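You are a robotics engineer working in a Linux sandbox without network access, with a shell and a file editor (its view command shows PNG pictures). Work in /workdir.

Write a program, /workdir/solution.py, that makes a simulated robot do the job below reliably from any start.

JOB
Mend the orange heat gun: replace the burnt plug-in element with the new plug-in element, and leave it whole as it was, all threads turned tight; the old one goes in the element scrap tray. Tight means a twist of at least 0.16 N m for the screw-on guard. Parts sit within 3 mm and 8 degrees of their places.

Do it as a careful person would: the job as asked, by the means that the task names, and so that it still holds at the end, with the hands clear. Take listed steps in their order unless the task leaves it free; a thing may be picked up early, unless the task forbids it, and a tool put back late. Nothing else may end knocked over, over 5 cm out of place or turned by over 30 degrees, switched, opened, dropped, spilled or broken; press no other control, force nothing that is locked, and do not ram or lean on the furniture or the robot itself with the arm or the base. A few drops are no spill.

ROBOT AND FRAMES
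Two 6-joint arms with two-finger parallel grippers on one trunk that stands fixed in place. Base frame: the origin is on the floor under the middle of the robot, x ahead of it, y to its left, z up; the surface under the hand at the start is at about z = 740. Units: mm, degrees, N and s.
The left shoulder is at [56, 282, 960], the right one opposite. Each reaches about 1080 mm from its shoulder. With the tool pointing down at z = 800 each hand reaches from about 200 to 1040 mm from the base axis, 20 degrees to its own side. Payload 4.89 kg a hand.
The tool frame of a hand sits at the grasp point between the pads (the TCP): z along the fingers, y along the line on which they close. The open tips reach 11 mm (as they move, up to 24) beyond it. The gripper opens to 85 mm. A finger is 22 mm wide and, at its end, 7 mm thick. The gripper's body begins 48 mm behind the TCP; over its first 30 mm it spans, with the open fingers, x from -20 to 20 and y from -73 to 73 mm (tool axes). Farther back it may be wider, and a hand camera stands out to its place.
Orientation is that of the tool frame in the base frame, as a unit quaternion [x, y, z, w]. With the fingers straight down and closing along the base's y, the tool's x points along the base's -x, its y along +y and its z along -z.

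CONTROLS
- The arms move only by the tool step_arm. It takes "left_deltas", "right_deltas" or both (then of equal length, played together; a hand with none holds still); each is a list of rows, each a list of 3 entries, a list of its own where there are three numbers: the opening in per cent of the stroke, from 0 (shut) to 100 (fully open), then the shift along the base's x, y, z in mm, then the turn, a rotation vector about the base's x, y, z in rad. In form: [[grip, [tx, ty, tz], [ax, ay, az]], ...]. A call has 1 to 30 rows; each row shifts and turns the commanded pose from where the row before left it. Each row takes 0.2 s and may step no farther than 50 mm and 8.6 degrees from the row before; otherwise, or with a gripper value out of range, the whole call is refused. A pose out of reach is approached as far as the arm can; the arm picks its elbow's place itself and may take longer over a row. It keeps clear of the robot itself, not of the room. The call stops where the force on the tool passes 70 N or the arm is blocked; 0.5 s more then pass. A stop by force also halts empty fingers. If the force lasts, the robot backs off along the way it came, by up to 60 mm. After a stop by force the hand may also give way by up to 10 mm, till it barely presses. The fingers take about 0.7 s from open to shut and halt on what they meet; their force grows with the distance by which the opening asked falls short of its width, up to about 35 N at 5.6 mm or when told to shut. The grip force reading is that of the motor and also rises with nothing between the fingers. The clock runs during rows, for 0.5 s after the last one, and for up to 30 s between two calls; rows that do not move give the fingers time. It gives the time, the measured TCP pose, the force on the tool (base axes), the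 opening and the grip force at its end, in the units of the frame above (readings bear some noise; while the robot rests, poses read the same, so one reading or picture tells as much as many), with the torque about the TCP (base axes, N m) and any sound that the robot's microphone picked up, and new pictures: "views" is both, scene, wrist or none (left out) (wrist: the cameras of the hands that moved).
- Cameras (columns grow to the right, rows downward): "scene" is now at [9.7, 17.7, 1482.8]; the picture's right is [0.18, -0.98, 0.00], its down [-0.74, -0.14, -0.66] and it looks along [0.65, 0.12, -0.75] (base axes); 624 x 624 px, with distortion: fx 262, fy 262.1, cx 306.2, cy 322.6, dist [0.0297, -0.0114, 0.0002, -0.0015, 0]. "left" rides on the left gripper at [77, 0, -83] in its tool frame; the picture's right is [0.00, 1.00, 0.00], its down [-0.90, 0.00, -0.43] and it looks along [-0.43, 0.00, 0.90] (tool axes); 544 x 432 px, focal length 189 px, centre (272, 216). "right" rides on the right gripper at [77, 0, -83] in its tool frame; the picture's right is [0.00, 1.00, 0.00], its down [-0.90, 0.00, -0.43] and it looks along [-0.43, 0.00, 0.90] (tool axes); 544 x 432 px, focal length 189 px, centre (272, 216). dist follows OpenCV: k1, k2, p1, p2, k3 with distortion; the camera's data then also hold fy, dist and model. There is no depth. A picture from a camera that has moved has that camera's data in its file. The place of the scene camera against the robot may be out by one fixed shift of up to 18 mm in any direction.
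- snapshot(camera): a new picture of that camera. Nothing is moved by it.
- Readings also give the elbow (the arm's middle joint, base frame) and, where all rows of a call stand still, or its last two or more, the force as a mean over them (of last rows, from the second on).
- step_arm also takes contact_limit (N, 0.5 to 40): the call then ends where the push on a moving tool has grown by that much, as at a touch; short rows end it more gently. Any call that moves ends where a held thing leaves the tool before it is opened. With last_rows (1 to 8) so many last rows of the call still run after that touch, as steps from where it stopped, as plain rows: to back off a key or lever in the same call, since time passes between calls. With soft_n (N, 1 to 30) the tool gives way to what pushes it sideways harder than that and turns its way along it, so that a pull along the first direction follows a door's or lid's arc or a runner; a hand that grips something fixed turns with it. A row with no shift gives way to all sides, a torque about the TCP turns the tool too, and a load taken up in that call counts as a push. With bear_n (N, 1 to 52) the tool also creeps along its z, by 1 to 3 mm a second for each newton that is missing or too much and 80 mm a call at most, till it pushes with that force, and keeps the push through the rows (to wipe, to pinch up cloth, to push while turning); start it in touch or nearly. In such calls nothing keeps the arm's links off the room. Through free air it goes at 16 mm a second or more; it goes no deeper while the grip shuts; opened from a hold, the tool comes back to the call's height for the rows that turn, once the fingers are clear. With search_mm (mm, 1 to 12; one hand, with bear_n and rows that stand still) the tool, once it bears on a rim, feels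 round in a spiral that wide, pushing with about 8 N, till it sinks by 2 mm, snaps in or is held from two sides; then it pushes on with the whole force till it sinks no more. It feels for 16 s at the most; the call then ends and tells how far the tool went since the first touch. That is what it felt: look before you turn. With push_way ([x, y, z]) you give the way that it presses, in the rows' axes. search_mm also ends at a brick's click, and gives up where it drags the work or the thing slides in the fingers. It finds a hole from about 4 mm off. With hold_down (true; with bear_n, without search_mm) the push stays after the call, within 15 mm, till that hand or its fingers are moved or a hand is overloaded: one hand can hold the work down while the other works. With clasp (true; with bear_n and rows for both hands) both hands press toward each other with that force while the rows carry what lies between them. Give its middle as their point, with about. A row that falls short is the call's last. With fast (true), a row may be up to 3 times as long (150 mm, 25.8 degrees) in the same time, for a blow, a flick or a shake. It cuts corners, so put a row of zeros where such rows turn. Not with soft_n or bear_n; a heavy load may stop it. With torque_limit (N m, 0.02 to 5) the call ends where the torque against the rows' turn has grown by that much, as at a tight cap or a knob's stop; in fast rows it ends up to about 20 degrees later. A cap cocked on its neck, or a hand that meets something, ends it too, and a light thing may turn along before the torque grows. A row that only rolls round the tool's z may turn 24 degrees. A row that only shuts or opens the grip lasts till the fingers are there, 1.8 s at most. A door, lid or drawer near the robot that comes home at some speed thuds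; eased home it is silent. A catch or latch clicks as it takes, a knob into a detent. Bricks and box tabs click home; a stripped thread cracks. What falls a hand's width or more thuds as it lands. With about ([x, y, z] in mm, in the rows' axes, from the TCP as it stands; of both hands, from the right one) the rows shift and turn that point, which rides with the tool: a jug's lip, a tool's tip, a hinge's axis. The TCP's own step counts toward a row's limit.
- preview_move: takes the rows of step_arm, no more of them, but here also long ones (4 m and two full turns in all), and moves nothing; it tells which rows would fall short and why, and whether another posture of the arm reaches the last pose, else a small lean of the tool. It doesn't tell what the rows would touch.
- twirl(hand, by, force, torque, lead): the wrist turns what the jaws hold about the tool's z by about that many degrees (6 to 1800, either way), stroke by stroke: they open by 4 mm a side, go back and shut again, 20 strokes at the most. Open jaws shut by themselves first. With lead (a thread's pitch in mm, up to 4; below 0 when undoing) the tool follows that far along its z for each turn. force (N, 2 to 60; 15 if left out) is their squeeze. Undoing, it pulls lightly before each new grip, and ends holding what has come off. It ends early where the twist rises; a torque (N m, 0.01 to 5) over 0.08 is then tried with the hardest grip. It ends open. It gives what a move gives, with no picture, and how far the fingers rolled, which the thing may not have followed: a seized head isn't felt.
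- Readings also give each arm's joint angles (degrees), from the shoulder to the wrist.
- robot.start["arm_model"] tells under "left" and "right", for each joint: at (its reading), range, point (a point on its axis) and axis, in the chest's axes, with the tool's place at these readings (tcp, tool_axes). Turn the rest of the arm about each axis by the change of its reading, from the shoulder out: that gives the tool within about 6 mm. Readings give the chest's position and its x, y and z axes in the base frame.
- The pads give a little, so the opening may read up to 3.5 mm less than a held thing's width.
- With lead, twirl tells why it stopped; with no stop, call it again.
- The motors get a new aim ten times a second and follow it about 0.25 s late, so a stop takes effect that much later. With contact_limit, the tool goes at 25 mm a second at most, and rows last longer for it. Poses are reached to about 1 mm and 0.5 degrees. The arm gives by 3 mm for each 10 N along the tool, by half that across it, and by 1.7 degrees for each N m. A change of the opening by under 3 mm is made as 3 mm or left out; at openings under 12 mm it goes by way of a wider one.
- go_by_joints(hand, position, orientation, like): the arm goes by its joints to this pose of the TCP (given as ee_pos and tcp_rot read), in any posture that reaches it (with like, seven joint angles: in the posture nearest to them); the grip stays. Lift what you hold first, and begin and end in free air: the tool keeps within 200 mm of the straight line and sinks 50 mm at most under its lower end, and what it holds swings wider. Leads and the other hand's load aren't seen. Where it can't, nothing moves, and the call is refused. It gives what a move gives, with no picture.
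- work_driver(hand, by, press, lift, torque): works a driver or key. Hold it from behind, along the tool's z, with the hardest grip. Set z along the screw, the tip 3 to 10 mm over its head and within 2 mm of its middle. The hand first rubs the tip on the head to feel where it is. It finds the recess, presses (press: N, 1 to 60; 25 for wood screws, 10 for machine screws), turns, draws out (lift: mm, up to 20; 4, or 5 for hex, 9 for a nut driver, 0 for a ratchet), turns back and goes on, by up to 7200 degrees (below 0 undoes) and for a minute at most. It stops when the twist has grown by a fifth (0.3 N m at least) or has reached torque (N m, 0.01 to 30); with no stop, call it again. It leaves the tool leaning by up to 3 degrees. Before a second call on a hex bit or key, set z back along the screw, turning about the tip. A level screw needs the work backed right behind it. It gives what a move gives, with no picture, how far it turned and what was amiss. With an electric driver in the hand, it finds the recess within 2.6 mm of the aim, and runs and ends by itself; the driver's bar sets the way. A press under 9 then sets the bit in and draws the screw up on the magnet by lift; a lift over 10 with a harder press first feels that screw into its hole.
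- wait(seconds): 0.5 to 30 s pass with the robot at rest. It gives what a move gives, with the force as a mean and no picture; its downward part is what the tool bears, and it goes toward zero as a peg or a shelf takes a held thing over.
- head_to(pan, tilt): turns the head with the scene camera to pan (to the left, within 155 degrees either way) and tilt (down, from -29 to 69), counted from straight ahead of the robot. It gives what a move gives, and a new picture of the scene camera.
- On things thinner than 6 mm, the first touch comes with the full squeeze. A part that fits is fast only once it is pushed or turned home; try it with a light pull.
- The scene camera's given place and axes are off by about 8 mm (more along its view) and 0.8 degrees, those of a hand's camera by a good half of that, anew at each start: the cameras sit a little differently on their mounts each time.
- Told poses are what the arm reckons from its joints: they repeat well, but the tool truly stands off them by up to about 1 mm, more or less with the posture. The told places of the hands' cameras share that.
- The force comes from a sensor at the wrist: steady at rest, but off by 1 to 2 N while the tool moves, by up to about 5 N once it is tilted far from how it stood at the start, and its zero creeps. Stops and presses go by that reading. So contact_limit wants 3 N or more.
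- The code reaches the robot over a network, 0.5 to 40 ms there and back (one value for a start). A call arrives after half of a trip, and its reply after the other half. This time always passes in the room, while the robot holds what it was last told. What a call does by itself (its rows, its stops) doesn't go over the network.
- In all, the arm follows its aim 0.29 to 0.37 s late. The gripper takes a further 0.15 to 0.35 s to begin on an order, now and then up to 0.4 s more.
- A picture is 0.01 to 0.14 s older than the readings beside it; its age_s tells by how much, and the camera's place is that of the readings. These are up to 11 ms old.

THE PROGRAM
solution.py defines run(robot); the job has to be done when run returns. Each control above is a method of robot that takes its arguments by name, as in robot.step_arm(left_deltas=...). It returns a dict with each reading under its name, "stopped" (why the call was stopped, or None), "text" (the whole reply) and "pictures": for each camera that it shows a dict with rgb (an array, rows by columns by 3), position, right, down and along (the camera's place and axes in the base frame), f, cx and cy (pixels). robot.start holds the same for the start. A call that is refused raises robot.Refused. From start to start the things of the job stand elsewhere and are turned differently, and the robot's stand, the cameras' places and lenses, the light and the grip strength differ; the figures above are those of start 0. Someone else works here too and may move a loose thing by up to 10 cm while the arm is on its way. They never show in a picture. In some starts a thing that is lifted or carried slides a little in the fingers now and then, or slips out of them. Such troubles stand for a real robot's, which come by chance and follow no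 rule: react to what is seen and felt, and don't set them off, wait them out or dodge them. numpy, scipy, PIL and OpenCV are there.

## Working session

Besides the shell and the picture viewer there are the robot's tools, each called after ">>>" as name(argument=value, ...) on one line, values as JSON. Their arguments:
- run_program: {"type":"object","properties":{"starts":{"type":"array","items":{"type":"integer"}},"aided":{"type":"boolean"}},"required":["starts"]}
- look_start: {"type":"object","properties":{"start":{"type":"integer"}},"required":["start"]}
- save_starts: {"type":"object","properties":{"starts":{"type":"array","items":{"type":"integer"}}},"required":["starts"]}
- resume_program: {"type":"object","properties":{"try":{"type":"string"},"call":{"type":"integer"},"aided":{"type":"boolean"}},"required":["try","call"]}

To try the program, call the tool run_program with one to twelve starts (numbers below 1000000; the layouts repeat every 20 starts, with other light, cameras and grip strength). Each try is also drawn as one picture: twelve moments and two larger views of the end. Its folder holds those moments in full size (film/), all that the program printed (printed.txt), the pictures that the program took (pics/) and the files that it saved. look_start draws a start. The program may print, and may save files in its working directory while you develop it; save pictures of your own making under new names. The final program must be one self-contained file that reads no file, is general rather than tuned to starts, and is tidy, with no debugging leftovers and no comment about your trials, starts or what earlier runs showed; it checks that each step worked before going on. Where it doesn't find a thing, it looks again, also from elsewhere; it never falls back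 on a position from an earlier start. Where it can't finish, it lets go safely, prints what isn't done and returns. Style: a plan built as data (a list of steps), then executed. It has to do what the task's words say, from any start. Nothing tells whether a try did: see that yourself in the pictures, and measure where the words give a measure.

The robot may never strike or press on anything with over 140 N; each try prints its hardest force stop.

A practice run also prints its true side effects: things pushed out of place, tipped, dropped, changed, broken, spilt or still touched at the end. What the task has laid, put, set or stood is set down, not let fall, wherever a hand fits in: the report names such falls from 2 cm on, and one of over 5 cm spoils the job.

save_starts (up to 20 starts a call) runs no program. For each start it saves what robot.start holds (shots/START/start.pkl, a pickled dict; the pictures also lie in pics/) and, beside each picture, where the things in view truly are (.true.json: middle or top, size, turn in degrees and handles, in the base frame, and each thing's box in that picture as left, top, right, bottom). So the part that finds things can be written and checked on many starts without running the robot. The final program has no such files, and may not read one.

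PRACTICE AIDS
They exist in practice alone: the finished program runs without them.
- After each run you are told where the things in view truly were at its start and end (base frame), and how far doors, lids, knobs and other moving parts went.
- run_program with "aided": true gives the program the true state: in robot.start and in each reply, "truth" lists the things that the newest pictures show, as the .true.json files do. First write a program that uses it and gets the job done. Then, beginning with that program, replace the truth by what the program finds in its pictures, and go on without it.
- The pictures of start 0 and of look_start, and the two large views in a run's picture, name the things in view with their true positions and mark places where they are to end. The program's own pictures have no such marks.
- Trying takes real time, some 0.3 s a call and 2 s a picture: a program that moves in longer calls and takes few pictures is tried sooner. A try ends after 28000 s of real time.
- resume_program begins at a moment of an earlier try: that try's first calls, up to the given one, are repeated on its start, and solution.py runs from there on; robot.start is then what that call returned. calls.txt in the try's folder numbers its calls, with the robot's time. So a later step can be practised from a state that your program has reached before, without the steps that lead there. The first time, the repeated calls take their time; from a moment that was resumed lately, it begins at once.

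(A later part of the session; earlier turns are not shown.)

```bash
cd /workdir; sed -n 420,900p dev/main.py
```

```text
        return float(self.reading('width'))

    def call(self, control, **arguments):
        reply = getattr(self.robot, control)(**arguments)
        self.readings.update(reply)
        for sound in re.findall('snap|pop', str(reply.get('heard'))):
            self.clicked = sound == 'snap'
        return reply

    def row(self, shift=(0, 0, 0), spin=(0, 0, 0)):
        return [100 * self.opening / STROKE, [float(v) for v in shift], [float(v) for v in spin]]

    def count(self, rows):
        for _, shift, spin in rows:
            self.aim = self.aim + shift
            self.attitude = Rotation.from_rotvec(spin).as_matrix() @ self.attitude
        return rows

    def trust_readings(self, share=1.0):
        self.count([self.row(share * (self.position - self.aim), share * spin_between(self.attitude, self.rotation))])

    def play(self, rows, **options):
        """Run the rows; the reply's "stopped" is set only by a touch that was asked for."""
        reply = self.call('step_arm', **{f'{self.side}_deltas': rows}, **options)
        self.count(rows)
        if reply['stopped']:
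            self.trust_readings()
            if 'left the tool' in reply['stopped']:
                raise Dropped('the part slipped out of the fingers')
            if 'contact_limit' not in options:
                raise Trouble(f'the {self.side} arm was stopped: {reply["stopped"]}')
        return reply

    def force(self):
        """The mean force on the resting tool."""
        self.call('wait', seconds=0.5)
        return self.reading('mean force')

    def set_opening(self, opening):
        self.opening = min(opening, STROKE)
        self.play([self.row()] * 2)

    def roll(self, degrees):
        count = int(abs(degrees) // 23) + 1
        self.play([self.row(spin=np.radians(degrees / count) * self.attitude[:, 2])] * count + [self.row()])

    def unwind(self, rotation):
        """Do a long roll toward the rotation first, the way that the wrist has room for."""
        quaternion = Rotation.from_matrix(self.rotation.T @ rotation).as_quat()
        twist = fold(2 * np.degrees(np.arctan2(quaternion[2], quaternion[3])), 360)
        wrist = self.reading('joint angles')[-1]
        twist = fold(wrist + twist, 360) - wrist
        if abs(twist) > 100:
            self.roll(twist)

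    def move(self, position, rotation=None, touch=None):
        """Go straight to the pose. With touch (N), tell whether something stopped the hand."""
        if rotation is None:
            rotation = self.attitude
        self.unwind(rotation)
        for _ in range(2):
            shift, spin = position - self.aim, spin_between(self.attitude, rotation)
            count = min(int(max(np.linalg.norm(shift) / 35, np.degrees(np.linalg.norm(spin)) / 8)) + 1, 29)
            rows = [self.row(shift / count, spin / count)] * count
            if touch:
                return bool(self.play(rows, contact_limit=touch)['stopped'])
            self.play(rows + [self.row()])
            if np.linalg.norm(position - self.position) < 2.5:
                self.trust_readings(0.25)
                return False
            self.trust_readings()
        raise OutOfReach(f'the {self.side} hand cannot reach {np.round(position)}')

    def move_z(self, z, touch=None):
        return self.move([*self.aim[:2], z], touch=touch)

    def settle(self, position, rotation):
        """Go to the pose, and again if the hand has come to rest beside it."""
        for _ in range(3):
            self.move(position, rotation)
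            if distance(position, self.position) < 0.7:
                break

    def travel(self, position, rotation, height):
        """Rise to the height, cross over and come down to the position."""
        if self.position[Z] < height - 2:
            self.move(self.drawn_in([*self.aim[:2], height], self.attitude))
        self.move(self.drawn_in([*position[:2], max(height, position[Z])], rotation), rotation)
        if np.linalg.norm(position - self.aim) > 2:
            self.move(position, rotation)

    def reaches(self, position, rotation):
        """Whether the hand gets there with that lean; its roll makes no difference."""
        lean = Rotation.align_vectors([rotation[:, 2]], [self.attitude[:, 2]])[0].as_rotvec()
        rows = [self.row(position - self.aim, lean)]
        return 'short by' not in self.robot.preview_move(**{f'{self.side}_deltas': rows})['text']

    def drawn_in(self, position, rotation):
        """The position, drawn toward the robot as far as it lies out of reach."""
        trials = (np.multiply(position, (share, share, 1)) for share in np.arange(1, 0.7, -0.04))
        return next((trial for trial in trials if self.reaches(trial, rotation)), np.array(position))

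    def twirl(self, **arguments):
        reply = self.call('twirl', hand=self.side, **arguments)
        self.trust_readings()
        self.opening = 0.0 if 'still held' in (reply['stopped'] or '') else self.width
        return reply['stopped'] or '', abs(reply['fingers rolled'])


@dataclass
class Hold:
    """How a part sits in the right hand, and how it looked when it was gripped."""
    part: Part
    top: np.ndarray             # the middle of its top, in the tool's frame
    spin: float                 # its heading less the hand's
    lean: float                 # the lean of the hand at which it is upright
    patch: np.ndarray = None    # the picture of its top's nearest edge


# ---------------------------------------------------------------- the job

class Job:
    def __init__(self, robot):
        self.robot = robot
        readings = dict(robot.start)
        self.left, self.right = Arm(robot, 'left', readings), Arm(robot, 'right', readings)
        self.bench = BENCH
        self.mount = np.zeros(6)
        self.lean = 0.0
        self.heading = -90 + HALF_FACET     # of the right hand at work, and of the nozzle
        self.axis = None                    # x and y of the gun's barrel
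        self.overview = None
        self.tray = None
        self.holder = None                  # x and y of the new element's holder
        self.jaw_offsets = []               # how far beside the TCP the jaws were seen to shut
        self.spots = None                   # points of the bench, and the bare room round each
        self.room = None
        self.places = {}                    # part -> pose of its top where it stands loose
        self.hold = None
        self.gun_held = False
        self.left_elbow = None              # where it is while the gun is held
        self.guard_loose = False

    # ---- looking

    def look(self):
        return View(self.right.call('snapshot', camera='right')['pictures']['right'], self.mount)

    def on_gun(self, height):
        return np.array([*self.axis, self.bench + height, self.heading, 0.0])

    def gun_frame(self, x, y, z):
        """A point given from the foot of the barrel, with y along the handle."""
        return np.array([*self.axis, self.bench]) + turn('z', self.heading + 90 - HALF_FACET) @ [x, y, z]

    @property
    def ceiling(self):
        """The height at which the hand clears everything, even with the longest part at its fingertips."""
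        return self.bench + TUBE.below + TUBE.height + FINGERTIPS

    def go(self, position, rotation):
        """Take the right hand there, over the top of the gun unless it is all but there."""
        hand = self.right
        near = distance(position, hand.position) < 30 and np.linalg.norm(spin_between(hand.rotation, rotation)) < 0.3
        hand.travel(position, rotation, position[Z] if near else self.ceiling)

    def taken(self, but):
        """Points on the things that might be mistaken for a part that has gone astray."""
        points = [place[:3] - down * UP for place in self.places.values() for down in (0, 25, 50)]
        points += [self.on_gun(height)[:3] for height in range(90, 290, 25)]
        return points if but is NEW else points + [np.array([*self.holder, self.bench + 10])]

    def sight(self, shape, guess, radius, turns=(0,), taken=()):
        """One picture: the view and the pose of the shape near the guess, or None."""
        view = self.look()
        score, pose = view.search(shape, guess, radius, (0,) if shape.round else turns, taken=taken)
        pose = fit([view], shape, pose, (X, Y))
        return (view, pose) if score > 0.45 and view.support(shape, pose) > 0.5 else None

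    def hover(self, place, height, spin=0.0):
        """Take the hand over the place, higher if things are in the way; False if it cannot get there."""
        position, rotation = np.array([*place[:2], min(height, self.ceiling)]), tool(self.heading + spin, self.lean)
        if self.clearance(position, rotation, STROKE) < 15:
            position[Z] = self.ceiling
        overhead = self.right.drawn_in([*position[:2], self.ceiling], rotation)
        with suppress(OutOfReach):
            if all(self.right.reaches(point, rotation) for point in (overhead, position)):
                self.go(position, rotation)
                return True
        return False

    def seek(self, shape, guess, radius, taken=()):
        """Look for the shape from higher up, from several sides."""
        for side in ((0, 0), (-60, -50), (-60, 50), (0, -90), (-110, 0)):
            if self.hover(guess[:2] + side, guess[Z] + 130):
                seen = self.sight(shape, guess, radius, range(-88, 89, 4), taken)
                if seen and seen[0].support(shape, seen[1]) > 0.72:
                    return seen[1]
        return None

    def spot_on_gun(self, shape, height, what):
        """Hover over the shape that tops the gun; gives the view and the pose seen in it."""
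        guess = self.on_gun(height)
        self.right.opening = STROKE
        for _ in range(5):
            self.go(guess[:3] + HOVER * UP, tool(self.heading, self.lean))
            seen = self.sight(shape, guess, 25, range(-12, 13, 3))
            if seen and distance(seen[1], guess) < 12:
                self.axis = seen[1][:2]
                return seen
            guess = seen[1] if seen else self.seek(shape, guess, 120)
            if guess is None:
                break
        raise Trouble(f'the {what} is not to be seen')

    def measure_on_gun(self, shape, height, what):
        """The pose of the shape that tops the gun, with its true height, from two sides."""
        for roll in (180, 135, 100, 160):
            first = self.spot_on_gun(shape, height, what)
            roll *= 1 if self.right.reading('joint angles')[-1] < -10 else -1
            self.right.roll(roll)
            second = self.sight(shape, first[1], 18, (-3, 0, 3))
            self.right.roll(-roll)
            if second:
                pose = self.triangulate(shape, first, second)
                if min(view.support(shape, pose) for view, _ in (first, second)) > 0.45:
                    self.axis = pose[:2]
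                    return pose
        raise Trouble(f'the views of the {what} do not agree')

    @staticmethod
    def triangulate(shape, first, second):
        rays = [pose[:3] - view.origin for view, pose in (first, second)]
        lengths = np.linalg.lstsq(np.stack([rays[0], -rays[1]], 1), second[0].origin - first[0].origin, rcond=None)[0]
        start = np.array([*(first[0].origin + lengths[0] * rays[0]), *first[1][3:]])
        return fit((first[0], second[0]), shape, start, (X, Y, Z))

    def measure_built_in(self, part):
        return self.measure_on_gun(part.shape, part.seat + part.height, part.name)

    def locate(self, part):
        """Hover over a loose part, wherever it has got to, till it is seen where it was expected."""
        shape, hand = part.shape, self.right
        for _ in range(7):
            guess = self.places[part]
            hand.opening = part.width + 24
            self.go(guess[:3] + HOVER * UP, tool(self.grip_heading(part, guess), self.lean))
            seen = self.sight(shape, guess, 25, range(-12, 13, 3))
            pose = seen[1] if seen else self.retrieve(part, guess)
            pose[HEADING] = self.heading + (0 if shape.round else fold(pose[HEADING] - self.heading, 180))
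            self.places[part] = pose
            if seen and distance(pose, guess) < 5:
                return pose
        raise Trouble(f'the views of the {part.name} do not agree')

    # ---- keeping clear

    def obstacles(self, but, left_hand):
        """Upright cylinders (x, y, radius, top) round all that is known to stand on the bench."""
        bulk = GUN_BULK + LEFT_HAND_BULK if left_hand else GUN_BULK
        cylinders = [(*self.gun_frame(x, y, 0)[:2], *size) for x, y, *size in bulk]
        cylinders += [(*pose[:2], max(part.width / 2 + 6, 22), pose[Z] - self.bench)
                      for part, pose in self.places.items() if part is not but]
        if self.tray is not None:
            walls = np.array(outline(72, 57, 0)) @ turn('z', self.tray[HEADING]).T + self.tray[:3]
            cylinders += [(*point[:2], 12, 36) for point in walls] + [(*self.holder, 32, 15)]
        return np.array(cylinders)

    def clearance(self, position, rotation, opening, but=None):
        """The least gap between the right hand at that pose and the things, but for one part."""
        cylinders = self.obstacles(but, self.gun_held)
        points = (underside(opening) @ rotation.T + position - self.bench * UP)[:, None]
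        beside = np.linalg.norm(points[..., :2] - cylinders[:, :2], axis=-1) - cylinders[:, 2]
        return np.maximum(beside, points[..., Z] - cylinders[:, 3]).min()

    def grip_heading(self, part, pose):
        """The hand's heading for a loose part: the usual one, unless something is in the way."""
        is_round = part.shape.round
        usual = self.heading if is_round else pose[HEADING]
        grip = pose[:3] + (part.grip - part.height) * UP

        def merit(spin):
            gap = self.clearance(grip, tool(usual + spin, self.lean), part.width + 24, part)
            return min(gap, 8) - 0.005 * abs(spin) - 0.02 * abs(fold(spin, 180))

        spin = max((spin for spin in range(-165, 181, 15)
                    if suits_wrist(usual + spin) and (is_round or abs(fold(spin, 180)) <= 45)), key=merit)
        if merit(spin) < -8:
            raise Trouble(f'there is no room to grip the {part.name}')
        return usual + spin

    def free_spot(self, part, lane=0.0):
        """A pose for the part on the bare bench, with room all round it and a free lane to its right."""
        def away_from(place):
            offsets = self.spots - place[:2]
            return np.linalg.norm(offsets - np.clip(offsets, 0, (0, lane)), axis=-1)

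        offsets = self.spots - self.axis
        spare = np.minimum.reduce([self.room - 60, away_from(self.left_elbow) - 350,
                                   -140 - offsets[..., X], 70 - offsets[..., Y], self.spots[..., X] - 280 - lane / 2]
                                  + [away_from(cylinder) - cylinder[2] - (95 if cylinder[3] > 50 else 65)
                                     for cylinder in self.obstacles(part, left_hand=True)])
        merit = np.minimum(spare, 15) - 0.1 * np.abs(away_from(self.axis) - 235)
        best = np.unravel_index(merit.argmax(), merit.shape)
        if spare[best] < -20:
            raise Trouble('there is no room on the bench')
        return np.array([*self.spots[best], self.bench + part.height, self.heading, 0.0])

    # ---- getting ready

    def find_gun(self):
        views = [View(picture) for picture in self.robot.start['pictures'].values()]
        for direction in ((0, 50), (25, 45), (-25, 45), (0, 35), None):
            score, pose = max((view.search_colours(GUN, (650, 100), 450, range(-30, 31, 15), 8) for view in views),
                              key=lambda match: match[0])
            if score > 0.65:
                self.axis, self.heading = pose[:2], self.heading + pose[HEADING]
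                return
            if direction:
                reply = self.right.call('head_to', pan=direction[0], tilt=direction[1])
                views = [View(reply['pictures']['scene'])]
        raise Trouble('the gun is not to be seen')

    def find_new_element(self):
        self.make_way(300)
        for side in ((-50, -130), (-90, -230), (-130, -40), (-10, -260)):
            self.right.move([*(self.axis + side), self.bench + 380], tool(180))
            view = self.look()
            self.overview = self.overview or view
            score, pose = view.search_colours(SPARE, self.axis, 420, step=4)
            if score > 0.7:
                self.places[NEW] = pose + [0, 0, HOLDER_FLOOR + NEW.height, 0, 0]
                return
        raise Trouble('the new element is not to be seen')

    def calibrate_camera(self):
        """Find how the camera sits on the hand by looking at the element's cap from all round."""
        stations = [(-90, 0, 0, 130), (-90, 0, 0, 30), (-180, 25, 0, 40), (-180, 0, -60, 70),
                    (-270, 0, 0, 30), (-270, 0, 0, 130), (-180, 0, 20, 100)]
        for _ in range(3):
            cap, sightings = self.places[NEW], []
            self.right.move([*cap[:2], cap[Z] + 170], tool(-90))
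            for heading, lean, aside, height in stations:
                position, rotation = cap[:3] + [0, aside, height], tool(heading, lean)
                if self.clearance(position, rotation, STROKE, NEW) < 10:
                    position[Z] = self.ceiling
                self.right.move(position, rotation)
                view = self.look()
                score, pose = view.search(CAP, cap, 30)
                pose = fit([view], CAP, pose, (X, Y, Z))
                if score > 0.5 and view.support(CAP, pose) > 0.6:
                    sightings.append((view, view.trace(CAP, pose, 1.4)))
                    self.mount, cap = fit_mount(sightings, self.places[NEW])
            if sum(view.support(CAP, cap) > 0.65 for view, _ in sightings) >= len(stations) - 1:
                self.places[NEW], self.holder = cap, cap[:2]
                self.bench = cap[Z] - HOLDER_FLOOR - NEW.height
                self.overview.remount(self.mount)
                return
            self.mount = np.zeros(6)
            self.right.move_z(self.ceiling)
            self.find_new_element()
        raise Trouble('the views of the new element do not agree')

    def measure_gun(self):
        """Lean the hand as little as lets it reach over the gun; find the barrel's axis."""
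        guess = self.on_gun(NOZZLE.seat + NOZZLE.height)
        score, pose = self.overview.search(SLOT, guess, 70, range(-20, 21, 4))
        if score > 0.45:
            self.axis, self.heading = pose[:2], pose[HEADING]
        self.right.travel(self.gun_frame(-40, -130, self.ceiling - self.bench), tool(self.heading), self.ceiling)
        top = np.array([*self.axis, self.ceiling + 2])
        leans = [lean for lean in (0, 6, 12, 18, 24) if self.right.reaches(top, tool(self.heading, lean))]
        if not leans:
            raise Trouble('the gun is out of reach')
        self.lean = leans[0]
        self.heading = self.measure_on_gun(SLOT, NOZZLE.seat + NOZZLE.height, NOZZLE.name)[HEADING]

    def survey_bench(self):
        """Find the tray, and map where the bench is bare."""
        score, self.tray = self.overview.search_colours(TRAY, self.axis, 480, range(0, 180, 12))
        if score < 0.7:
            self.find_tray(self.gun_frame(-80, -220, 0), 400)
        step = 5.0
        grid = np.stack(np.meshgrid(np.arange(-400, 0, step), np.arange(-520, 220, step), indexing='ij'), -1)
        self.spots = grid + self.axis
        points = np.dstack([self.spots, np.full(grid.shape[:2], self.bench)])
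        bare = cv2.medianBlur((self.overview.sample('bench', points) > 0).astype(np.uint8), 7)
        self.room = step * cv2.distanceTransform(np.pad(bare, 1), cv2.DIST_L2, 5)[1:-1, 1:-1]

    def find_tray(self, near, radius):
        """Look from behind the tray, so that what the hand holds hides none of it."""
        for side in ((-10, 70), (-80, 50), (-40, -60), (-100, 130)):
            if self.hover(near[:2] + side, self.ceiling):
                score, pose = self.look().search_colours(TRAY, near, radius, range(0, 180, 12))
                if score > 0.7:
                    self.tray = pose
                    return
        raise Trouble('the scrap tray is not to be seen')

    def hold_gun(self):
        for _ in range(3):
            if self.grip_handle(check=True):
                return
            self.heading = self.measure_built_in(NOZZLE)[HEADING]
        raise Trouble('the left hand does not get round the handle')

    def hold_gun_again(self):
        if not (self.gun_held or self.grip_handle(check=False)):
            raise Trouble('the left hand does not get round the handle')

    def grip_handle(self, check):
        """False if the hand meets something, or if a check of the nozzle shows that the gun has been moved."""
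        hand, (out, height, width) = self.left, HANDLE
        rotation = tool(self.heading + 180 - HALF_FACET, 30)
        handle, along, across = self.gun_frame(0, out, height), rotation[:, 2], rotation[:, 1]
        hand.move(handle - 150 * along, rotation)
        hand.move(handle - 75 * along, rotation)
        self.gun_held = True
        moved = check and not self.sight(SLOT, self.on_gun(NOZZLE.seat + NOZZLE.height), 3)
        if moved or hand.move(handle, rotation, touch=8):
            self.let_go_of_gun()
            return False
        unloaded = hand.force()
        hand.set_opening(0)
        for _ in range(4):
            strain = (hand.force() - unloaded) @ across
            if abs(strain) < 1.5:
                break
            hand.play([hand.row(0.15 * strain * across)])
        if abs(hand.width - width) > 4:
            raise Trouble('the left hand did not get hold of the handle')
        self.left_elbow = hand.reading('elbow')
        return True

    def let_go_of_gun(self):
        if self.gun_held:
            self.left.set_opening(HANDLE_OPENING)
            self.left.move(self.left.position - 150 * self.left.rotation[:, 2])
            self.gun_held = False

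    def make_way(self, aside):
        """Take the left hand up, and that far to the left of the gun."""
        self.let_go_of_gun()
        self.left.opening = HANDLE_OPENING
        self.left.move([self.axis[X] - 80, self.axis[Y] + aside, self.bench + 410], tool(90))

    # ---- gripping and carrying

    def hand_heading(self):
        side = -self.right.rotation[:, 1]
        return np.degrees(np.arctan2(side[Y], side[X])) - 90

    def held_pose(self):
        hand, hold = self.right, self.hold
        heading = self.hand_heading()
        lean = -np.degrees(np.arcsin(hand.rotation[Z, 0]))
        return np.array([*(hand.position + hand.rotation @ hold.top), heading + hold.spin, lean - hold.lean])

    def hand_for(self, pose):
        """The hand's position and rotation that put the held part upright at the pose."""
        rotation = tool(pose[HEADING] - self.hold.spin, self.hold.lean)
        return pose[:3] - rotation @ self.hold.top, rotation

    @property
    def jaw_offset(self):
        return float(np.median(self.jaw_offsets or [0.0]))

    def grip_point(self, part, pose, rotation):
        """Where the TCP has to be for the jaws to shut evenly on the part."""
        return pose[:3] + (part.grip - part.height) * UP - self.jaw_offset * rotation[:, 1]

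    def close_on(self, part, pose):
        """Shut the jaws; True if they have the part that stands at the pose."""
        hand = self.right
        hand.set_opening(0)
        if abs(hand.width - part.width) > 2.5:
            return False
        top = hand.rotation.T @ (pose[:3] - hand.position)
        top[Y] = self.jaw_offset
        spin = 0.0 if part.shape.round else fold(pose[HEADING] - self.hand_heading(), 180)
        self.hold = Hold(part, top, spin, self.lean)
```

```bash
cd /workdir; sed -n 900,1380p dev/main.py
```

```text
        self.hold = Hold(part, top, spin, self.lean)
        self.places.pop(part, None)
        return True

    def grasp(self, part, pose, heading):
        """Grip the part that stands at the pose; False if it is no longer there."""
        hand = self.right
        rotation = tool(heading, self.lean)
        target = self.grip_point(part, pose, rotation)
        hand.opening = part.width + 24
        hand.settle([*target[:2], pose[Z] + 26], rotation)
        seen = self.sight(part.shape, pose, 6)
        if not seen or distance(seen[1], pose) > 3 or hand.move(target, rotation, touch=5):
            hand.move_z(pose[Z] + HOVER)
            return False
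        hand.settle(target, rotation)
        if not self.close_on(part, pose):
            self.release(part, pose)
            return False
        self.note_hold()
        return True

    def note_hold(self):
        """See where the jaws have put the part, and keep its look to compare with."""
        hand, hold, view = self.right, self.hold, self.look()
        shape, seen = hold.part.shape, self.held_pose()
        if not shape.round:
            seen = view.search(shape, seen, 2.5, np.arange(-10, 11, 2.5))[1]
        seen = self.fit_in_hand(view, seen)
        if view.support(shape, seen) > 0.5:
            self.jaw_offsets.append(np.clip((seen[:3] - hand.position) @ hand.rotation[:, 1], -2.5, 2.5))
            hold.top[Y] = self.jaw_offset
            hold.spin = seen[HEADING] - self.hand_heading()
        hold.patch = view.patch(self.nearest_edge(), 9, 13)

    def fit_in_hand(self, view, pose):
        shape = self.hold.part.shape
        return fit([view], shape, pose, (X, Y, Z, TILT) if shape in (RIM, BORE) else (X, Y))

    def nearest_edge(self):
        """The point of the held part's solid top that is nearest to the camera."""
        pose = self.held_pose()
        if self.hold.part is NOZZLE:
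            return pose[:3] + turn('z', pose[HEADING] - HALF_FACET) @ [24, 0, 0]
        return pose[:3] + turn('z', self.hand_heading()) @ [13, 0, 0]

    def check_grip(self):
        if self.right.width < self.hold.part.width - 8:
            raise Dropped('the part is no longer in the hand')

    def check_hold(self, slide=0):
        """Look at the part in the hand; True if it sits as it was gripped. A ring may have slid that far down."""
        self.check_grip()
        view, shape, pose = self.look(), self.hold.part.shape, self.held_pose()
        if shape in (RIM, BORE):
            shifts = np.mgrid[-3:4, -3:4, -slide - 2:4].reshape(3, -1).T
            pose[:3] += shifts[view.scores(shape, pose, shifts).argmax()]
            pose = self.fit_in_hand(view, pose)
            return view.support(shape, pose) > 0.55 and abs(pose[TILT]) < 5
        window = view.patch(self.nearest_edge(), 12, 38)
        likeness = cv2.matchTemplate(window, self.hold.patch, cv2.TM_CCOEFF_NORMED).max(1)
        return likeness.max() > 0.6 and abs(likeness.argmax() - len(likeness) // 2) <= 3

    def release(self, part, pose):
        """Open the jaws and rise clear of the part, which is to stand at the pose."""
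        hand = self.right
        hand.set_opening(part.width + 22)
        self.hold = None
        hand.move_z(max(pose[Z], hand.position[Z] + part.height - part.grip) + HOVER)

    def carry_to(self, pose, over=0.0):
        """Bring the held part over the pose, clear of what stands that much higher than its foot."""
        position, rotation = self.hand_for(pose)
        position[Z] = min(position[Z] + over + CLEARANCE, self.ceiling)
        self.go(position, rotation)

    def set_down(self, pose):
        """Stand the held part at the pose and see that it stays; False if something is in the way.

        A part that has slid in the fingers meets the surface early or late.
        """
        hand, part = self.right, self.hold.part
        self.carry_to(pose)
        self.check_grip()
        position, rotation = self.hand_for(pose)
        hand.move([*position[:2], self.bench + 10], rotation, touch=4)
        if hand.position[Z] > position[Z] + 18 and self.check_hold():
            hand.move_z(position[Z] + CLEARANCE)
            return False
        self.release(part, pose)
        self.places[part] = pose
        seen = self.sight(part.shape, pose, 25, range(-12, 13, 3))
        self.places[part] = seen[1] if seen else self.locate(part)
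        return True

    def park(self, part):
        for _ in range(3):
            spot = self.free_spot(part)
            if self.set_down(spot):
                return
            self.room[np.linalg.norm(self.spots - spot[:2], axis=-1) < 80] = 0
        raise Trouble(f'the {part.name} cannot be put down')

    def pick_up(self, part):
        """Grip a part that stands loose, with the hand square to it."""
        for _ in range(6):
            pose = self.locate(part)
            if self.grasp(part, pose, self.grip_heading(part, pose)):
                self.right.move_z(self.right.position[Z] + 40)
                if abs(self.hold.spin) < 20:
                    return
                self.park(part)
        raise Trouble(f'the {part.name} cannot be gripped')

    # ---- fetching what has slipped out

    def find_dropped(self, part):
        """A part that has slipped out is back on the gun, or somewhere on the bench."""
        print(f'The {part.name} has slipped out of the fingers.')
        near = self.right.position
        self.hold = None
        self.right.set_opening(STROKE)
        if distance(near, self.axis) > 60 or not self.is_on_gun(part):
            self.make_way(460)
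            self.places[part] = self.retrieve(part, near)

    def is_on_gun(self, part):
        """The guard is known to be there by its hiding the sleeve."""
        self.hover(self.axis, self.ceiling)
        if part is GUARD:
            return self.look().search(SLEEVE, self.on_gun(SLEEVE_TOP), 4)[0] < 0
        guesses = (self.on_gun(part.seat + part.height + raised) for raised in (0, 8, 16))
        return any(self.sight(part.shape, guess, 12, range(-88, 89, 4)) for guess in guesses)

    def retrieve(self, part, near):
        """The pose of a part that has gone astray near a point; if it has fallen over, it is stood up first."""
        print(f'Looking for the {part.name} on the bench.')
        self.places.pop(part, None)
        for _ in range(6):
            self.right.opening = STROKE
            standing = np.array([*near[:2], self.bench + part.height, self.heading, 0.0])
            pose = self.seek(part.shape, standing, 150, self.taken(part))
            if pose is not None:
                return pose
            upturned = part.foot and self.seek(part.foot, standing, 150, self.taken(part))
            with suppress(Dropped):
                if upturned is None:
                    self.stand_up(part, self.find_lying(part, near))
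                else:
                    self.lay_down(part, upturned)
            near = self.right.position
        raise Trouble(f'the {part.name} cannot be stood up')

    def find_lying(self, part, near):
        """Search the bench from high up, and check each find from straight above.

        A part that lies against something or at the bench's edge makes only a fair match.
        """
        middle, mistaken, finds = self.gun_frame(-130, -150, 0), self.taken(part), [(FAIR_MATCH, None)]
        stations = middle[:2] + [(-40, 50), (-60, 250), (0, -180), (170, 0), (0, 400)]
        for station in (near[:2] + (0, 70), *stations):
            if self.hover(station, self.ceiling):
                view = self.look()
                for _ in range(3):
                    score, pose = view.search(part.side.shape, np.array([*middle, 0, 0]), 500,
                                              range(0, 360, 20), 7, mistaken)
                    if score < 0.52:
                        break
                    finds.append(self.look_down_on(part, pose))
                    if finds[-1][0] > GOOD_MATCH:
                        return finds[-1][1]
                    mistaken.append(pose)
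        pose = max(finds, key=lambda find: find[0])[1]
        if pose is None:
            raise Trouble(f'the {part.name} is not to be seen')
        return pose

    def look_down_on(self, part, guess):
        """The score and pose of a part that lies near the guess, with the camera straight above it."""
        for spin in (0, -90, -180):
            under_camera = turn('z', self.heading + spin)[:2, 0] * 77
            if self.hover(guess[:2] - under_camera, self.bench + 190, spin):
                return self.look().search_colours(part.side.shape, guess, 60, range(0, 360, 8), 2.5)
        return -1.0, guess

    def take_fallen(self, part, place, height, headings, lean=0.0):
        """Grip a fallen part across its axis and lift it; gives the one of the headings that had most room."""
        hand, opening = self.right, part.width + 26
        middle = np.array([*place[:2], self.bench + height])
        heading = max(headings, key=lambda way: (suits_wrist(way), self.clearance(middle, tool(way, lean), opening)))
        rotation = tool(heading, lean)
        target = middle + rotation @ [0, -self.jaw_offset, max(LOWEST - height, 0) / rotation[Z, 2]]
        hand.opening = opening
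        self.go(target + 70 * UP, rotation)
        if hand.move(target, touch=5):
            hand.move_z(hand.position[Z] + 6)
        hand.set_opening(0)
        held = -4 < hand.width - part.width < 13
        if not held:
            hand.set_opening(opening)
        hand.move_z(self.bench + 150)
        if not held or hand.width < part.width - 8:
            raise Dropped(f'the {part.name} is not in the hand')
        return heading

    def leave_on_bench(self):
        """Lower what is held till it touches, and let go of it."""
        hand = self.right
        hand.move_z(self.bench, touch=4)
        hand.set_opening(STROKE)
        hand.move_z(hand.position[Z] + 110)

    def swing_onto(self, spot, lean):
        """Swing what is held by leaning the hand to the right, and leave it on the spot."""
        hand = self.right
        hand.move([*spot[:2], self.bench + 150], tool(90, -lean))
        self.leave_on_bench()
        hand.move(hand.aim, tool(90))

    def lay_down(self, part, pose):
        """Tip a part that stands on its head onto its side."""
        spot = self.free_spot(part, lane=200)
        self.take_fallen(part, pose, part.height - 10, range(120, 300, 30))
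        self.go(np.array([*spot[:2], self.bench + 150]), tool(90))
        self.swing_onto(spot, 60)

    def stand_up(self, part, pose):
        """Lay the part out with its top to the right, grip it from that side and swing it upright."""
        spot, lying = self.free_spot(part, lane=200), part.side
        heading = self.take_fallen(part, pose, lying.rest, pose[HEADING] + [0, 180])
        self.go(np.array([*spot[:2], self.bench + 150]), tool(heading - pose[HEADING] - 90))
        self.leave_on_bench()
        score, pose = self.look_down_on(part, spot)
        if score > GOOD_MATCH and abs(fold(pose[HEADING] + 90, 360)) < 60:
            self.take_fallen(part, pose, lying.rest, [pose[HEADING]], 38)
            self.swing_onto(spot, min(lying.tilt - 38, 60))

    # ---- taking apart

    def remove(self, part, take_off, put_away):
        """Take the part off the gun and put it away; fetch it again if it slips out."""
        for _ in range(5):
            try:
                if part in self.places:
                    self.pick_up(part)
                else:
                    self.hold_gun_again()
                    take_off(self, part)
                put_away(self, part)
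                self.hold_gun_again()
                return
            except Dropped:
                self.find_dropped(part)
        raise Trouble(f'the {part.name} keeps slipping out of the fingers')

    def grip_on_gun(self, part):
        for _ in range(3):
            pose = self.measure_built_in(part)
            if self.grasp(part, pose, pose[HEADING]):
                return
        raise Trouble(f'the {part.name} cannot be gripped')

    def pull_off(self, part):
        """Pull a push fit apart, the left hand pressing down as hard as the right one pulls."""
        left, right = self.left, self.right
        if not self.hold:
            self.grip_on_gun(part)
        unloaded, pressed = right.force()[Z], 3.0
        left.play([left.row(-pressed * UP)])
        try:
            for _ in range(20):
                press = 2.0 if pressed < 14 and unloaded - right.reading('wrist_force')[Z] > 0.9 * pressed else 0.0
                pressed += press
                right.play([right.row(2.5 * UP), right.row()],
                           left_deltas=left.count([left.row(-press * UP), left.row()]))
                if right.position[Z] > self.bench + part.below + part.grip + 2:
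                    return
            raise Trouble(f'the {part.name} does not come off')
        finally:
            left.play([left.row(pressed * UP)])

    def draw_up(self, part):
        """Lift the held part clear of what it sits on; False if it is caught."""
        return not self.right.move_z(self.bench + part.below + part.grip + 5, touch=18)

    def lift_off(self, part):
        self.grip_on_gun(part)
        if not self.draw_up(part):
            raise Trouble(f'the {part.name} does not come off')

    def centre_on_guard(self, rise):
        """Put the open hand round the guard, square to it, at whatever roll it has."""
        hand = self.right
        hand.opening = GUARD.width + 16
        hand.settle([*self.axis, self.bench + GUARD.seat + GUARD.grip + 1 + rise], tool(self.hand_heading()))

    def undo_thread(self):
        """Turn the guard off its thread and let it rest there, turned as it was."""
        hand, turned = self.right, 0.0
        for _ in range(6):
            self.centre_on_guard(0)
            why, rolled = hand.twirl(by=-405, force=30, lead=-GUARD_PITCH)
            turned += rolled
            if 'come off' in why:
                hand.roll(np.clip(turned - 360 * GUARD_TURNS, 0, 120))
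                hand.move([*self.axis, self.bench + GUARD.seat + GUARD.grip], touch=4)
            if why:
                return

    def unscrew(self, part):
        """Undo the guard, unless it is loose already, and lift it off with the hand's working lean."""
        hand = self.right
        self.measure_built_in(TUBE)
        target = np.array([*self.axis, self.bench + part.seat + part.grip + 1])
        hand.move(target + 28 * UP, tool(self.heading))
        if hand.move(target, touch=5):
            raise Trouble('the hand does not get round the guard')
        resting = self.on_gun(part.seat + part.height + GUARD_PITCH * GUARD_TURNS - 1)
        rotation = tool(self.heading, self.lean)
        for _ in range(3):
            if not self.guard_loose:
                self.undo_thread()
            self.guard_loose = True
            hand.set_opening(part.width + 16)
            hand.settle(self.grip_point(part, resting, rotation) - UP, rotation)
            if self.close_on(part, resting) and self.draw_up(part):
                return
            hand.set_opening(part.width + 16)
            self.hold, self.guard_loose = None, False
        raise Trouble('the guard does not come off its thread')

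    def scrap(self, part):
        """Stand the part in the middle of the tray, and see that it is in there."""
        for _ in range(4):
            self.find_tray(self.tray, 150)
            if self.set_down(np.array([*self.tray[:2], self.bench + TRAY_FLOOR + part.height, self.heading, 0.0])):
                self.find_tray(self.tray, 150)
                if distance(self.places[part], self.tray) < 36:
                    return
                self.pick_up(part)
        raise Trouble(f'the {part.name} does not get into the tray')

    # ---- building up

    def fit_part(self, part, base, fasten, take_off):
        """Fetch the part, lower it onto the shape that tops the gun and fasten it.

        If it does not go on or does not sit right, it is put down and gripped afresh.
        Where the look at it in the hand keeps raising doubts, touch decides.
        """
        for attempt in range(10):
            if part not in self.places or not self.gun_held:
                self.remove(part, take_off, Job.park)
            seat = self.measure_on_gun(base, part.below, f'seat of the {part.name}')
            seat[Z], seat[HEADING] = self.bench + part.seat + part.height, self.heading
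            try:
                self.pick_up(part)
                self.right.clicked = False
                self.carry_to(seat, part.below - part.seat)
                if not ((self.check_hold(part.play) or attempt >= 3) and self.lower_onto(part, seat)):
                    print(f'Putting the {part.name} down to grip it afresh.')
                    self.park(part)
                elif fasten(self, part):
                    return
            except Dropped:
                self.find_dropped(part)
        raise Trouble(f'the {part.name} does not go onto its seat')

    def lower_onto(self, part, seat):
        """True once the part is down on its seat. Where it catches, it is raised and tried a little aside.

        A push fit may rub, and gets a firmer push. The guard would be cocked by that. If it binds
        far down on the tube, lifting it would take the tube along, so it is left to be turned free.
        """
        hand = self.right
        hand.move_z(self.bench + part.below + part.grip + 7, touch=4)
        for index, aside in enumerate(((0, 0), (0, 2), (-2, 0), (0, -2), (2, 0), (0, 0))):
            position, rotation = self.hand_for(seat + [*aside, 0, 0, 0])
            if index:
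                hand.move_z(hand.position[Z] + 14)
            hand.settle([*position[:2], hand.aim[Z]], rotation)
            for push in (4,) if part in (GUARD, TUBE) else (4, 10):
                hand.move(position - 4 * UP, rotation, touch=push)
                if hand.position[Z] < position[Z] + part.play:
                    return True
        return part is GUARD and hand.position[Z] < position[Z] + 42

    def leave_seated(self, part):
        """Let go of the part; True if it is then seen to sit in its place."""
        self.release(part, self.on_gun(part.seat + part.height))
        pose = self.measure_built_in(part)
        square = part.shape.round or abs(fold(pose[HEADING] - self.heading, 180)) < 5
        return square and abs(pose[Z] - self.bench - part.seat - part.height) < 2.2

    def push_home(self, part):
        hand = self.right
        for _ in range(18):
            last = hand.clicked or hand.reading('wrist_force')[Z] > 48
            hand.play([hand.row(-2 * UP), hand.row()])
            if last:
                break
        hand.play([hand.row((hand.position - hand.aim - 1) * UP), hand.row()])
        return hand.clicked and self.leave_seated(part)

    def screw_tight(self, part):
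        """Turn the guard till the twist is reached; True if that is at the end of its thread."""
        hand = self.right
        hand.set_opening(part.width + 16)
        self.hold, self.guard_loose = None, False
        turned, tight = 0.0, False
        while not tight and turned < 360 * (GUARD_TURNS + 3):
            self.centre_on_guard(2)
            why, rolled = hand.twirl(by=405, force=20, lead=GUARD_PITCH, torque=GUARD_TORQUE)
            turned, tight = turned + max(rolled, 45), 'torque asked' in why
        hand.set_opening(part.width + 24)
        hand.move_z(self.bench + TUBE.seat + TUBE.height + 18)
        hand.move(hand.aim, tool(self.heading, self.lean))
        return tight and turned > 360 * (GUARD_TURNS - 0.6)

    def check_gun(self):
        pose = self.measure_built_in(NOZZLE)
        if abs(pose[Z] - self.bench - NOZZLE.seat - NOZZLE.height) > 2.5:
            raise Trouble('the gun does not stand as it did')

    def withdraw(self):
        if self.axis is not None:
            aside = self.gun_frame(-150, -200, self.ceiling + 40 - self.bench)
            self.right.travel(aside, tool(self.heading), self.ceiling)

    def lower_load(self):
        """Put down what the right hand holds: on a free spot, or else where the hand is."""
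        hand = self.right
        with suppress(Trouble):
            if self.hold:
                self.park(self.hold.part)
        if hand.opening == 0 and hand.width > 20:
            hand.move(hand.position + 20 * UP, tool(self.hand_heading()))
            hand.move_z(self.bench + LOWEST - 10, touch=4)
        hand.set_opening(STROKE)

    def give_up(self):
        """Put down what is held and take both hands away, as far as that can be done."""
        for action in (self.lower_load, self.withdraw, self.let_go_of_gun):
            try:
                action()
            except (Trouble, self.robot.Refused) as trouble:
                print(f'While letting go: {trouble}')


PLAN = [
    ('find the gun', Job.find_gun),
    ('find the new element', Job.find_new_element),
    ('calibrate the hand camera', Job.calibrate_camera),
    ('measure the gun', Job.measure_gun),
    ('find the tray and room for the parts', Job.survey_bench),
    ('hold the gun', Job.hold_gun),
    ('pull the nozzle off', Job.remove, NOZZLE, Job.pull_off, Job.park),
    ('unscrew the guard', Job.remove, GUARD, Job.unscrew, Job.park),
    ('lift the tube and its sleeve off', Job.remove, TUBE, Job.lift_off, Job.park),
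    ('pull the burnt element out and scrap it', Job.remove, BURNT, Job.pull_off, Job.scrap),
    ('plug the new element in', Job.fit_part, NEW, SOCKET, Job.push_home, Job.pull_off),
    ('put the tube and its sleeve back', Job.fit_part, TUBE, CAP, Job.leave_seated, Job.lift_off),
    ('screw the guard on tight', Job.fit_part, GUARD, RIM, Job.screw_tight, Job.unscrew),
    ('push the nozzle on', Job.fit_part, NOZZLE, RIM, Job.push_home, Job.pull_off),
    ('let go of the gun', Job.let_go_of_gun),
    ('check the gun', Job.check_gun),
    ('take the hands away', Job.withdraw),
]


def run(robot):
    job = Job(robot)
    for index, (words, action, *arguments) in enumerate(PLAN):
        try:
            action(job, *arguments)
        except (Trouble, robot.Refused) as trouble:
            print(f'Could not {words}: {trouble}.')
            job.give_up()
            print('Not done: ' + '; '.join(step[0] for step in PLAN[index:]) + '.')
            return
    print('The heat gun is mended.')
```

```bash
cd /workdir; cat dev/t24.py; cat dev/x_edge.py; cat dev/mk.sh; cat dev/mkx.sh; cat dev/summ.py; cat dev/ed.py; cat dev/replay.py; ls; ls dev
```

```text
from replay import *
run='runs/061_start16'
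v,m=view(run,368); g=np.array([439.98,-249.72,831.26,-82.6,0])
s,p=v.search(M.CAP,g,25); print(s,p); p=M.fit([v],M.CAP,p,(0,1)); print(p,v.support(M.CAP,p))
e=v.trace(M.CAP,p,1.4); print(e[2].round(1)); print((v.misfit(M.CAP,p,e)/np.maximum(e[2],1e-3)).round(1))
q=M.fit([v],M.CAP,p,(0,1,2)); print(q,v.support(M.CAP,q))
im=cv2.resize(np.clip(v.layers['tan']*1.6,0,255).astype(np.uint8),None,fx=8,fy=8,interpolation=cv2.INTER_CUBIC); im=cv2.cvtColor(im,cv2.COLOR_GRAY2BGR)
pts=np.concatenate([pr.points for pr in M.CAP.probes])@v.attitude(M.CAP,p).T+p[:3]
for x,y in v.pixels(pts): cv2.circle(im,(int((x+.5)*8),int((y+.5)*8)),2,(0,0,255),-1)
cv2.imwrite('pics/cap16b.png',im[190*8:260*8,235*8:310*8])

# throwaway: leave parts lying in the near-left zone, and aim the guard badly, to practise the recovery
_rng = np.random.default_rng(); _set_down = Job.set_down; _lower = Job.lower_onto
_off = {[NOZZLE, GUARD, TUBE, BURNT][_rng.integers(4)]}; _on = {[NOZZLE, GUARD, TUBE, NEW][_rng.integers(4)]}
def _fall(job):
    hand, part = job.right, job.hold.part
    job.make_way(460)
    x, y = _rng.uniform(330, 440), job.axis[1] + _rng.uniform(20, 130); y = min(y, 290)
    _log('TEST DROP', part.name, x, y)
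    job.go(np.array([x, y, job.bench + 190]), tool(-90)); hand.move([x, y, job.bench + 30 + part.grip], tool(-90, 50))
    hand.set_opening(STROKE); hand.call('wait', seconds=2)
    hand.move([x, y - 60, job.bench + 220]); hand.move(hand.aim, tool(job.heading))
    job.go(job.gun_frame(-150, -150, 300), tool(job.heading))
    raise Dropped('test')
def _drop(job, pose):
    if job.hold.part not in _off: return _set_down(job, pose)
    _off.remove(job.hold.part); _fall(job)
def _aim(job, part, seat):
    if part in _on:
        _on.remove(part); _fall(job)
    if part is GUARD:
        a = np.radians(_rng.uniform(0, 360)); off = 2.4 * np.array([np.cos(a), np.sin(a), 0, 0, 0]); _log('TEST AIM', off)
        seat = seat + off
    return _lower(job, part, seat)
Job.set_down = _drop; Job.lower_onto = _aim
#!/bin/bash
# usage: mk.sh [steps] [extra python]
cd /workdir; { cat dev/main.py; echo "_STEPS = ${1:-99}"; echo -e "$2"; cat dev/wrap.py; } > solution.py; python3 -c "
import ast;ast.parse(open('/workdir/solution.py').read())"
#!/bin/bash
cd /workdir; { cat dev/main.py; echo "_STEPS = 99"; cat dev/$1; cat dev/wrap.py; } > solution.py; python3 -c "
import ast;ast.parse(open('/workdir/solution.py').read())"
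import sys,re,glob,collections
for run in sorted(glob.glob('/workdir/runs/%s_*'%sys.argv[1]),key=lambda r:int(r.split('start')[-1])):
    try: L=open(run+'/log.txt').read().split('\n')
    except: print(run,open(run+'/printed.txt').read()[:300]); continue
    ev=[];step=''
    for l in L:
        if l.startswith('====='): step=' '.join(l.split()[1:4])
        for key,lab in (('< check_hold -> False','slid'),('> seek','seek'),('> find_dropped','DROP'),('-> None$','none'),('< grasp.*-> False','nograsp'),('< lower_onto.*-> False','nolower'),('< leave_seated.*-> False','noseat'),('out of reach','REACH'),('Traceback','TRACE'),('thud','thud'),('force on the tool passed|blocked','FORCE')):
            if re.search(key,l) and (lab!='none' or l.startswith('< sight')): ev.append((step,lab))
    c=collections.Counter(ev); last=[l for l in L if re.match(r'\s+#\d+ \[',l)][-1].split()[:2]
    print(run.split('/')[-1],last,open(run+'/printed.txt').read().strip().split('\n')[0][:130]); print('    ',', '.join(f'{s}:{k}x{n}' for (s,k),n in c.items()))
    if len(sys.argv)>2: print('    ',[l for l in L if l.startswith('FINAL')][0][6:].replace('T[','[').replace(' tilt 0',''))
class Ed:
    def __init__(s,p='/workdir/dev/main.py'): s.p=p; s.s=open(p).read()
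    def between(s,a,b): i=s.s.index(a); return s.s[i:s.s.index(b,i)]
    def rep(s,old,new):
        assert s.s.count(old)==1,(s.s.count(old),old[:80]); s.s=s.s.replace(old,new)
    def block(s,a,b,new): s.rep(s.between(a,b),new)
    def save(s): open(s.p,'w').write(s.s)
import re,glob,sys,pickle,cv2,numpy as np,importlib
sys.path.insert(0,'/workdir/dev'); import main as M
np.set_printoptions(suppress=True,precision=2,linewidth=200)
def view(run,n):
    m=pickle.load(open(f'{run}/v{n:03d}.pkl','rb')); m['pic']['rgb']=cv2.imread(f'{run}/v{n:03d}.png')[:,:,::-1].copy()
    return M.View(m['pic'],m['mount']),m
def sights(run,shape):
    last=None;step='';out=[]
    for l in open(f'{run}/log.txt'):
        if l.startswith('====='): step=l[6:].strip()
        k=re.match(r'\s+#(\d+) snap',l)
        if k: n=int(k[1])
        k=re.match(r'< sight (\w+) -> (None|\[.*?\])',l)
        if k and k[1]==shape:
            if k[2]!='None': last=np.array(k[2][1:-1].split(),float)
            if last is not None: out.append((step,n,last.copy(),k[2]!='None'))
    return out
dev
pics
runs
shots
solution.py
start0
a1.py
a1lib.py
callof.py
calold.py
col.py
data.py
dims.py
e1.py
e10.py
e2.py
e3.py
e4.py
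e5.py
e6.py
e7.py
e8.py
e9.py
ed.py
kin.py
lib.py
main.py
main_v1.py
main_v10.py
main_v11.py
main_v12.py
main_v2.py
main_v3.py
main_v4.py
main_v5.py
main_v6.py
main_v7.py
main_v8.py
main_v9.py
mk.sh
mkx.sh
mont.py
mounts.pkl
p1.py
p2.py
p3.py
p4.py
p5.py
p6.py
patches.py
rect.py
replay.py
rough.py
shapes_t.py
slide.py
summ.py
t1.py
t10.py
t11.py
t12.py
t13.py
t14.py
t15.py
t16.py
t17.py
t18.py
t19.py
t2.py
t20.py
t21.py
t22.py
t23.py
t24.py
t3.py
t4.py
t5.py
t6.py
t7.py
t8.py
t9.py
vis.py
wrap.py
x_drop.py
x_edge.py
x_fall.py
x_jam.py
x_lean.py
x_map.py
x_prev.py
x_slide.py
x_up.py
```

```bash
cd /workdir; python3 dev/t24.py; cat dev/wrap.py; nproc
```

```text
0.58028895 [ 439.98 -247.22  831.26  -82.6     0.  ]
[ 439.45 -249.22  831.26  -82.6     0.  ] 0.4090909090909091
[0.  0.  0.  0.  0.2 0.1 0.  0.  0.  0.  0.  0.  0.  0.  0.  0.  0.2 0.4 0.5 0.  0.  0.  0.  0.  0.  0.  1.  1.  1.  1.  1.  1.  1.  1.  1.  1.  1.  1.  1.  1.  1.  1.  1.  1. ]
[ 0.   0.  -0.  -0.  -1.1 -1.2 -1.3 -0.  -0.  -0.   0.  -0.  -0.  -0.  -0.  -0.  -1.  -0.1  1.2  0.   0.   0.   0.   0.   0.   0.   1.   0.4 -0.2  0.1  0.  -0.1  0.1 -0.1 -0.2  0.   0.  -0.1  0.
 -0.3  0.3  0.6  0.6  0.1]
[ 438.51 -242.79  821.72  -82.6     0.  ] 0.6590909090909091


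# ======== development wrapper (logging only) ========
SHAPES = {'slot': SLOT, 'rim': RIM, 'bore': BORE, 'cap': CAP, 'socket': SOCKET, 'nfoot': NOZZLE_FOOT, 'gfoot': GUARD_FOOT, **{'side_' + p.name[:3]: p.side.shape for p in (NOZZLE, GUARD, TUBE, BURNT, NEW)}}
import builtins as _b, pickle as _pk, time as _t, traceback as _tb
np.set_printoptions(suppress=True, linewidth=250, precision=2)
_LOG = open('log.txt', 'a'); _TR = {}; _N = [0]
def _log(*a): _b.print(*a, file=_LOG, flush=True)
def _truth(n):
    key = {'outlet tube': 'tube', 'burnt element': 'burnt', 'new element': 'new p'}.get(n, n)
    o = [o for k, o in _TR.items() if key in k]
    return ' '.join(f"T[{key} {o['centre']} top {o['foot_top_z'][1]} yaw {o['yaw']} tilt {o['tilt']}]" for o in o[:1]).replace('.0', '')
class _Spy:
    def __init__(s, robot): s._r = robot; s.start = robot.start; s.Refused = robot.Refused; s.seen(robot.start)
    def seen(s, r):
        for o in r.get('truth') or []:
            if 'centre' in o: _TR[o['name']] = o
        r.pop('truth', None)
    def __getattr__(s, name):
        def f(**k):
            r = getattr(s._r, name)(**k); _N[0] += 1; tr = r.get('truth'); s.seen(r)
            h = 'left' if 'left_deltas' in k and 'right_deltas' not in k else 'right'
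            if name == 'snapshot':
                pic = dict(r['pictures'][k['camera']]); fn = 'v%03d' % _N[0]
                cv2.imwrite(fn + '.png', pic.pop('rgb')[:, :, ::-1]); _pk.dump(dict(pic=pic, p=_JOB[0].right.position, R=_JOB[0].right.rotation, truth=tr, mount=_JOB[0].mount), open(fn + '.pkl', 'wb'))
                _log(f'  #{_N[0]} snapshot'); return r
            if name == 'preview_move' and 'short by' not in r['text']: return r
            if name == 'preview_move': _log(f'  #{_N[0]} preview', r['text'][:300].replace('\n', '|')); return r
            x = ' | '.join(l for l in r['text'].split('\n') if not l.startswith(('clock', 'left_', 'right_', 'chest', 'head ', 'right joints', 'left joints')))
            x = x.replace("the force on the tool changed by as much as was asked; the commanded pose now lies on the row's line, as far along as the tool got", 'TOUCH')
            R = Rotation.from_quat(r[h + '_tcp_rot']).as_matrix()
            hd = np.degrees(np.arctan2(R[1, 0], R[0, 0])); both = f" L={r['left_ee_pos']} {r['left_wrist_force']}" if 'left_deltas' in k and 'right_deltas' in k else ''
            e = ''
            if name == 'step_arm' and h == 'right' and not r['stopped']:
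                arm = _JOB[0].right; a, A = arm.aim, arm.attitude
                for _, sh, sp in k['right_deltas']: a = a + sh; A = Rotation.from_rotvec(sp).as_matrix() @ A
                e = f" e={(np.array(r['right_ee_pos']) - a).round(1).tolist()}{np.degrees(spin_between(A, R)).round(1).tolist()}"
            _log(f"  #{_N[0]} [{r['clock']:.0f}] {h[0]} {name[:5]}{'*' if 'contact_limit' in k else ''} p={r[h + '_ee_pos']} h={hd:.1f} z={np.degrees(R[:2, 2]).round(1).tolist()} j7={r[h + '_joint angles'][-1]} f={r[h + '_wrist_force']} w={r[h + '_width']}{e}{both}".replace(', ', ' '), '## ' + x[:400] if x else '')
            return r
        return f
def _show(v):
    if isinstance(v, Part): return v.name
    if isinstance(v, Shape): return [k for k, s in {**SHAPES, 'gun': GUN, 'spare': SPARE, 'tray': TRAY}.items() if s is v][0]
    if isinstance(v, View): return 'view'
    if isinstance(v, tuple) and v and isinstance(v[0], View): return _show(v[1])
    if isinstance(v, (tuple, list)): return '(' + ' '.join(map(_show, v)) + ')'
    if isinstance(v, (float, np.floating)): return f'{v:.2f}'
    return ' '.join(str(v).split())
def _trace(cls, name, before=False):
    f = getattr(cls, name)
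    def g(s, *a, **k):
        if before: _log(f'> {name}', *map(_show, a))
        r = f(s, *a, **k)
        t = [_truth(x.name) for x in a if isinstance(x, Part)] + [_truth(x) for x in a if isinstance(x, str)]
        if name in ('check_hold', 'fit_in_hand') and s.hold: t = [_truth(s.hold.part.name), 'expected', _show(s.held_pose())]
        if name == 'sight' and r: t = ['support %.2f' % r[0].support(a[0], r[1])]
        if name == 'fit_in_hand': t += ['support %.2f' % a[0].support(s.hold.part.shape, r)]
        _log(f'< {name}', *map(_show, a[:1]), '->', _show(r), *t)
        return r
    setattr(cls, name, g)
for _n in ('sight', 'measure_on_gun', 'check_hold', 'fit_in_hand', 'locate', 'grip_heading', 'free_spot', 'leave_seated', 'look_down_on', 'is_on_gun'): _trace(Job, _n)
for _n in ('seek', 'grasp', 'set_down', 'lower_onto', 'pick_up', 'find_dropped', 'retrieve', 'find_lying', 'take_fallen', 'lay_down', 'stand_up'): _trace(Job, _n, True)
_trace(View, 'search_colours')
_fm = fit_mount
def fit_mount(s, c):
    r = _fm(s, c); _log('< mount', r[0], r[1], [round(v.support(CAP, r[1]), 2) for v, _ in s]); return r
_JOB = []; _init = Job.__init__
def _i(s, robot): _init(s, robot); _JOB.append(s)
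Job.__init__ = _i
def _step(words, f):
    def g(job, *a):
        _log('=====', words); return f(job, *a)
    return g
PLAN = [(w, _step(w, f), *a) for w, f, *a in PLAN][:_STEPS]
_run = run
def run(robot):
    try: _run(_Spy(robot))
    except Exception: _log(_tb.format_exc()); raise
    _log('FINAL', *[_truth(n) for n in ('nozzle', 'guard', 'tube', 'sleeve', 'new p', 'burnt', 'body')], 'lean', _JOB[0].lean, 'jaw', np.array(_JOB[0].jaw_offsets))
2
```

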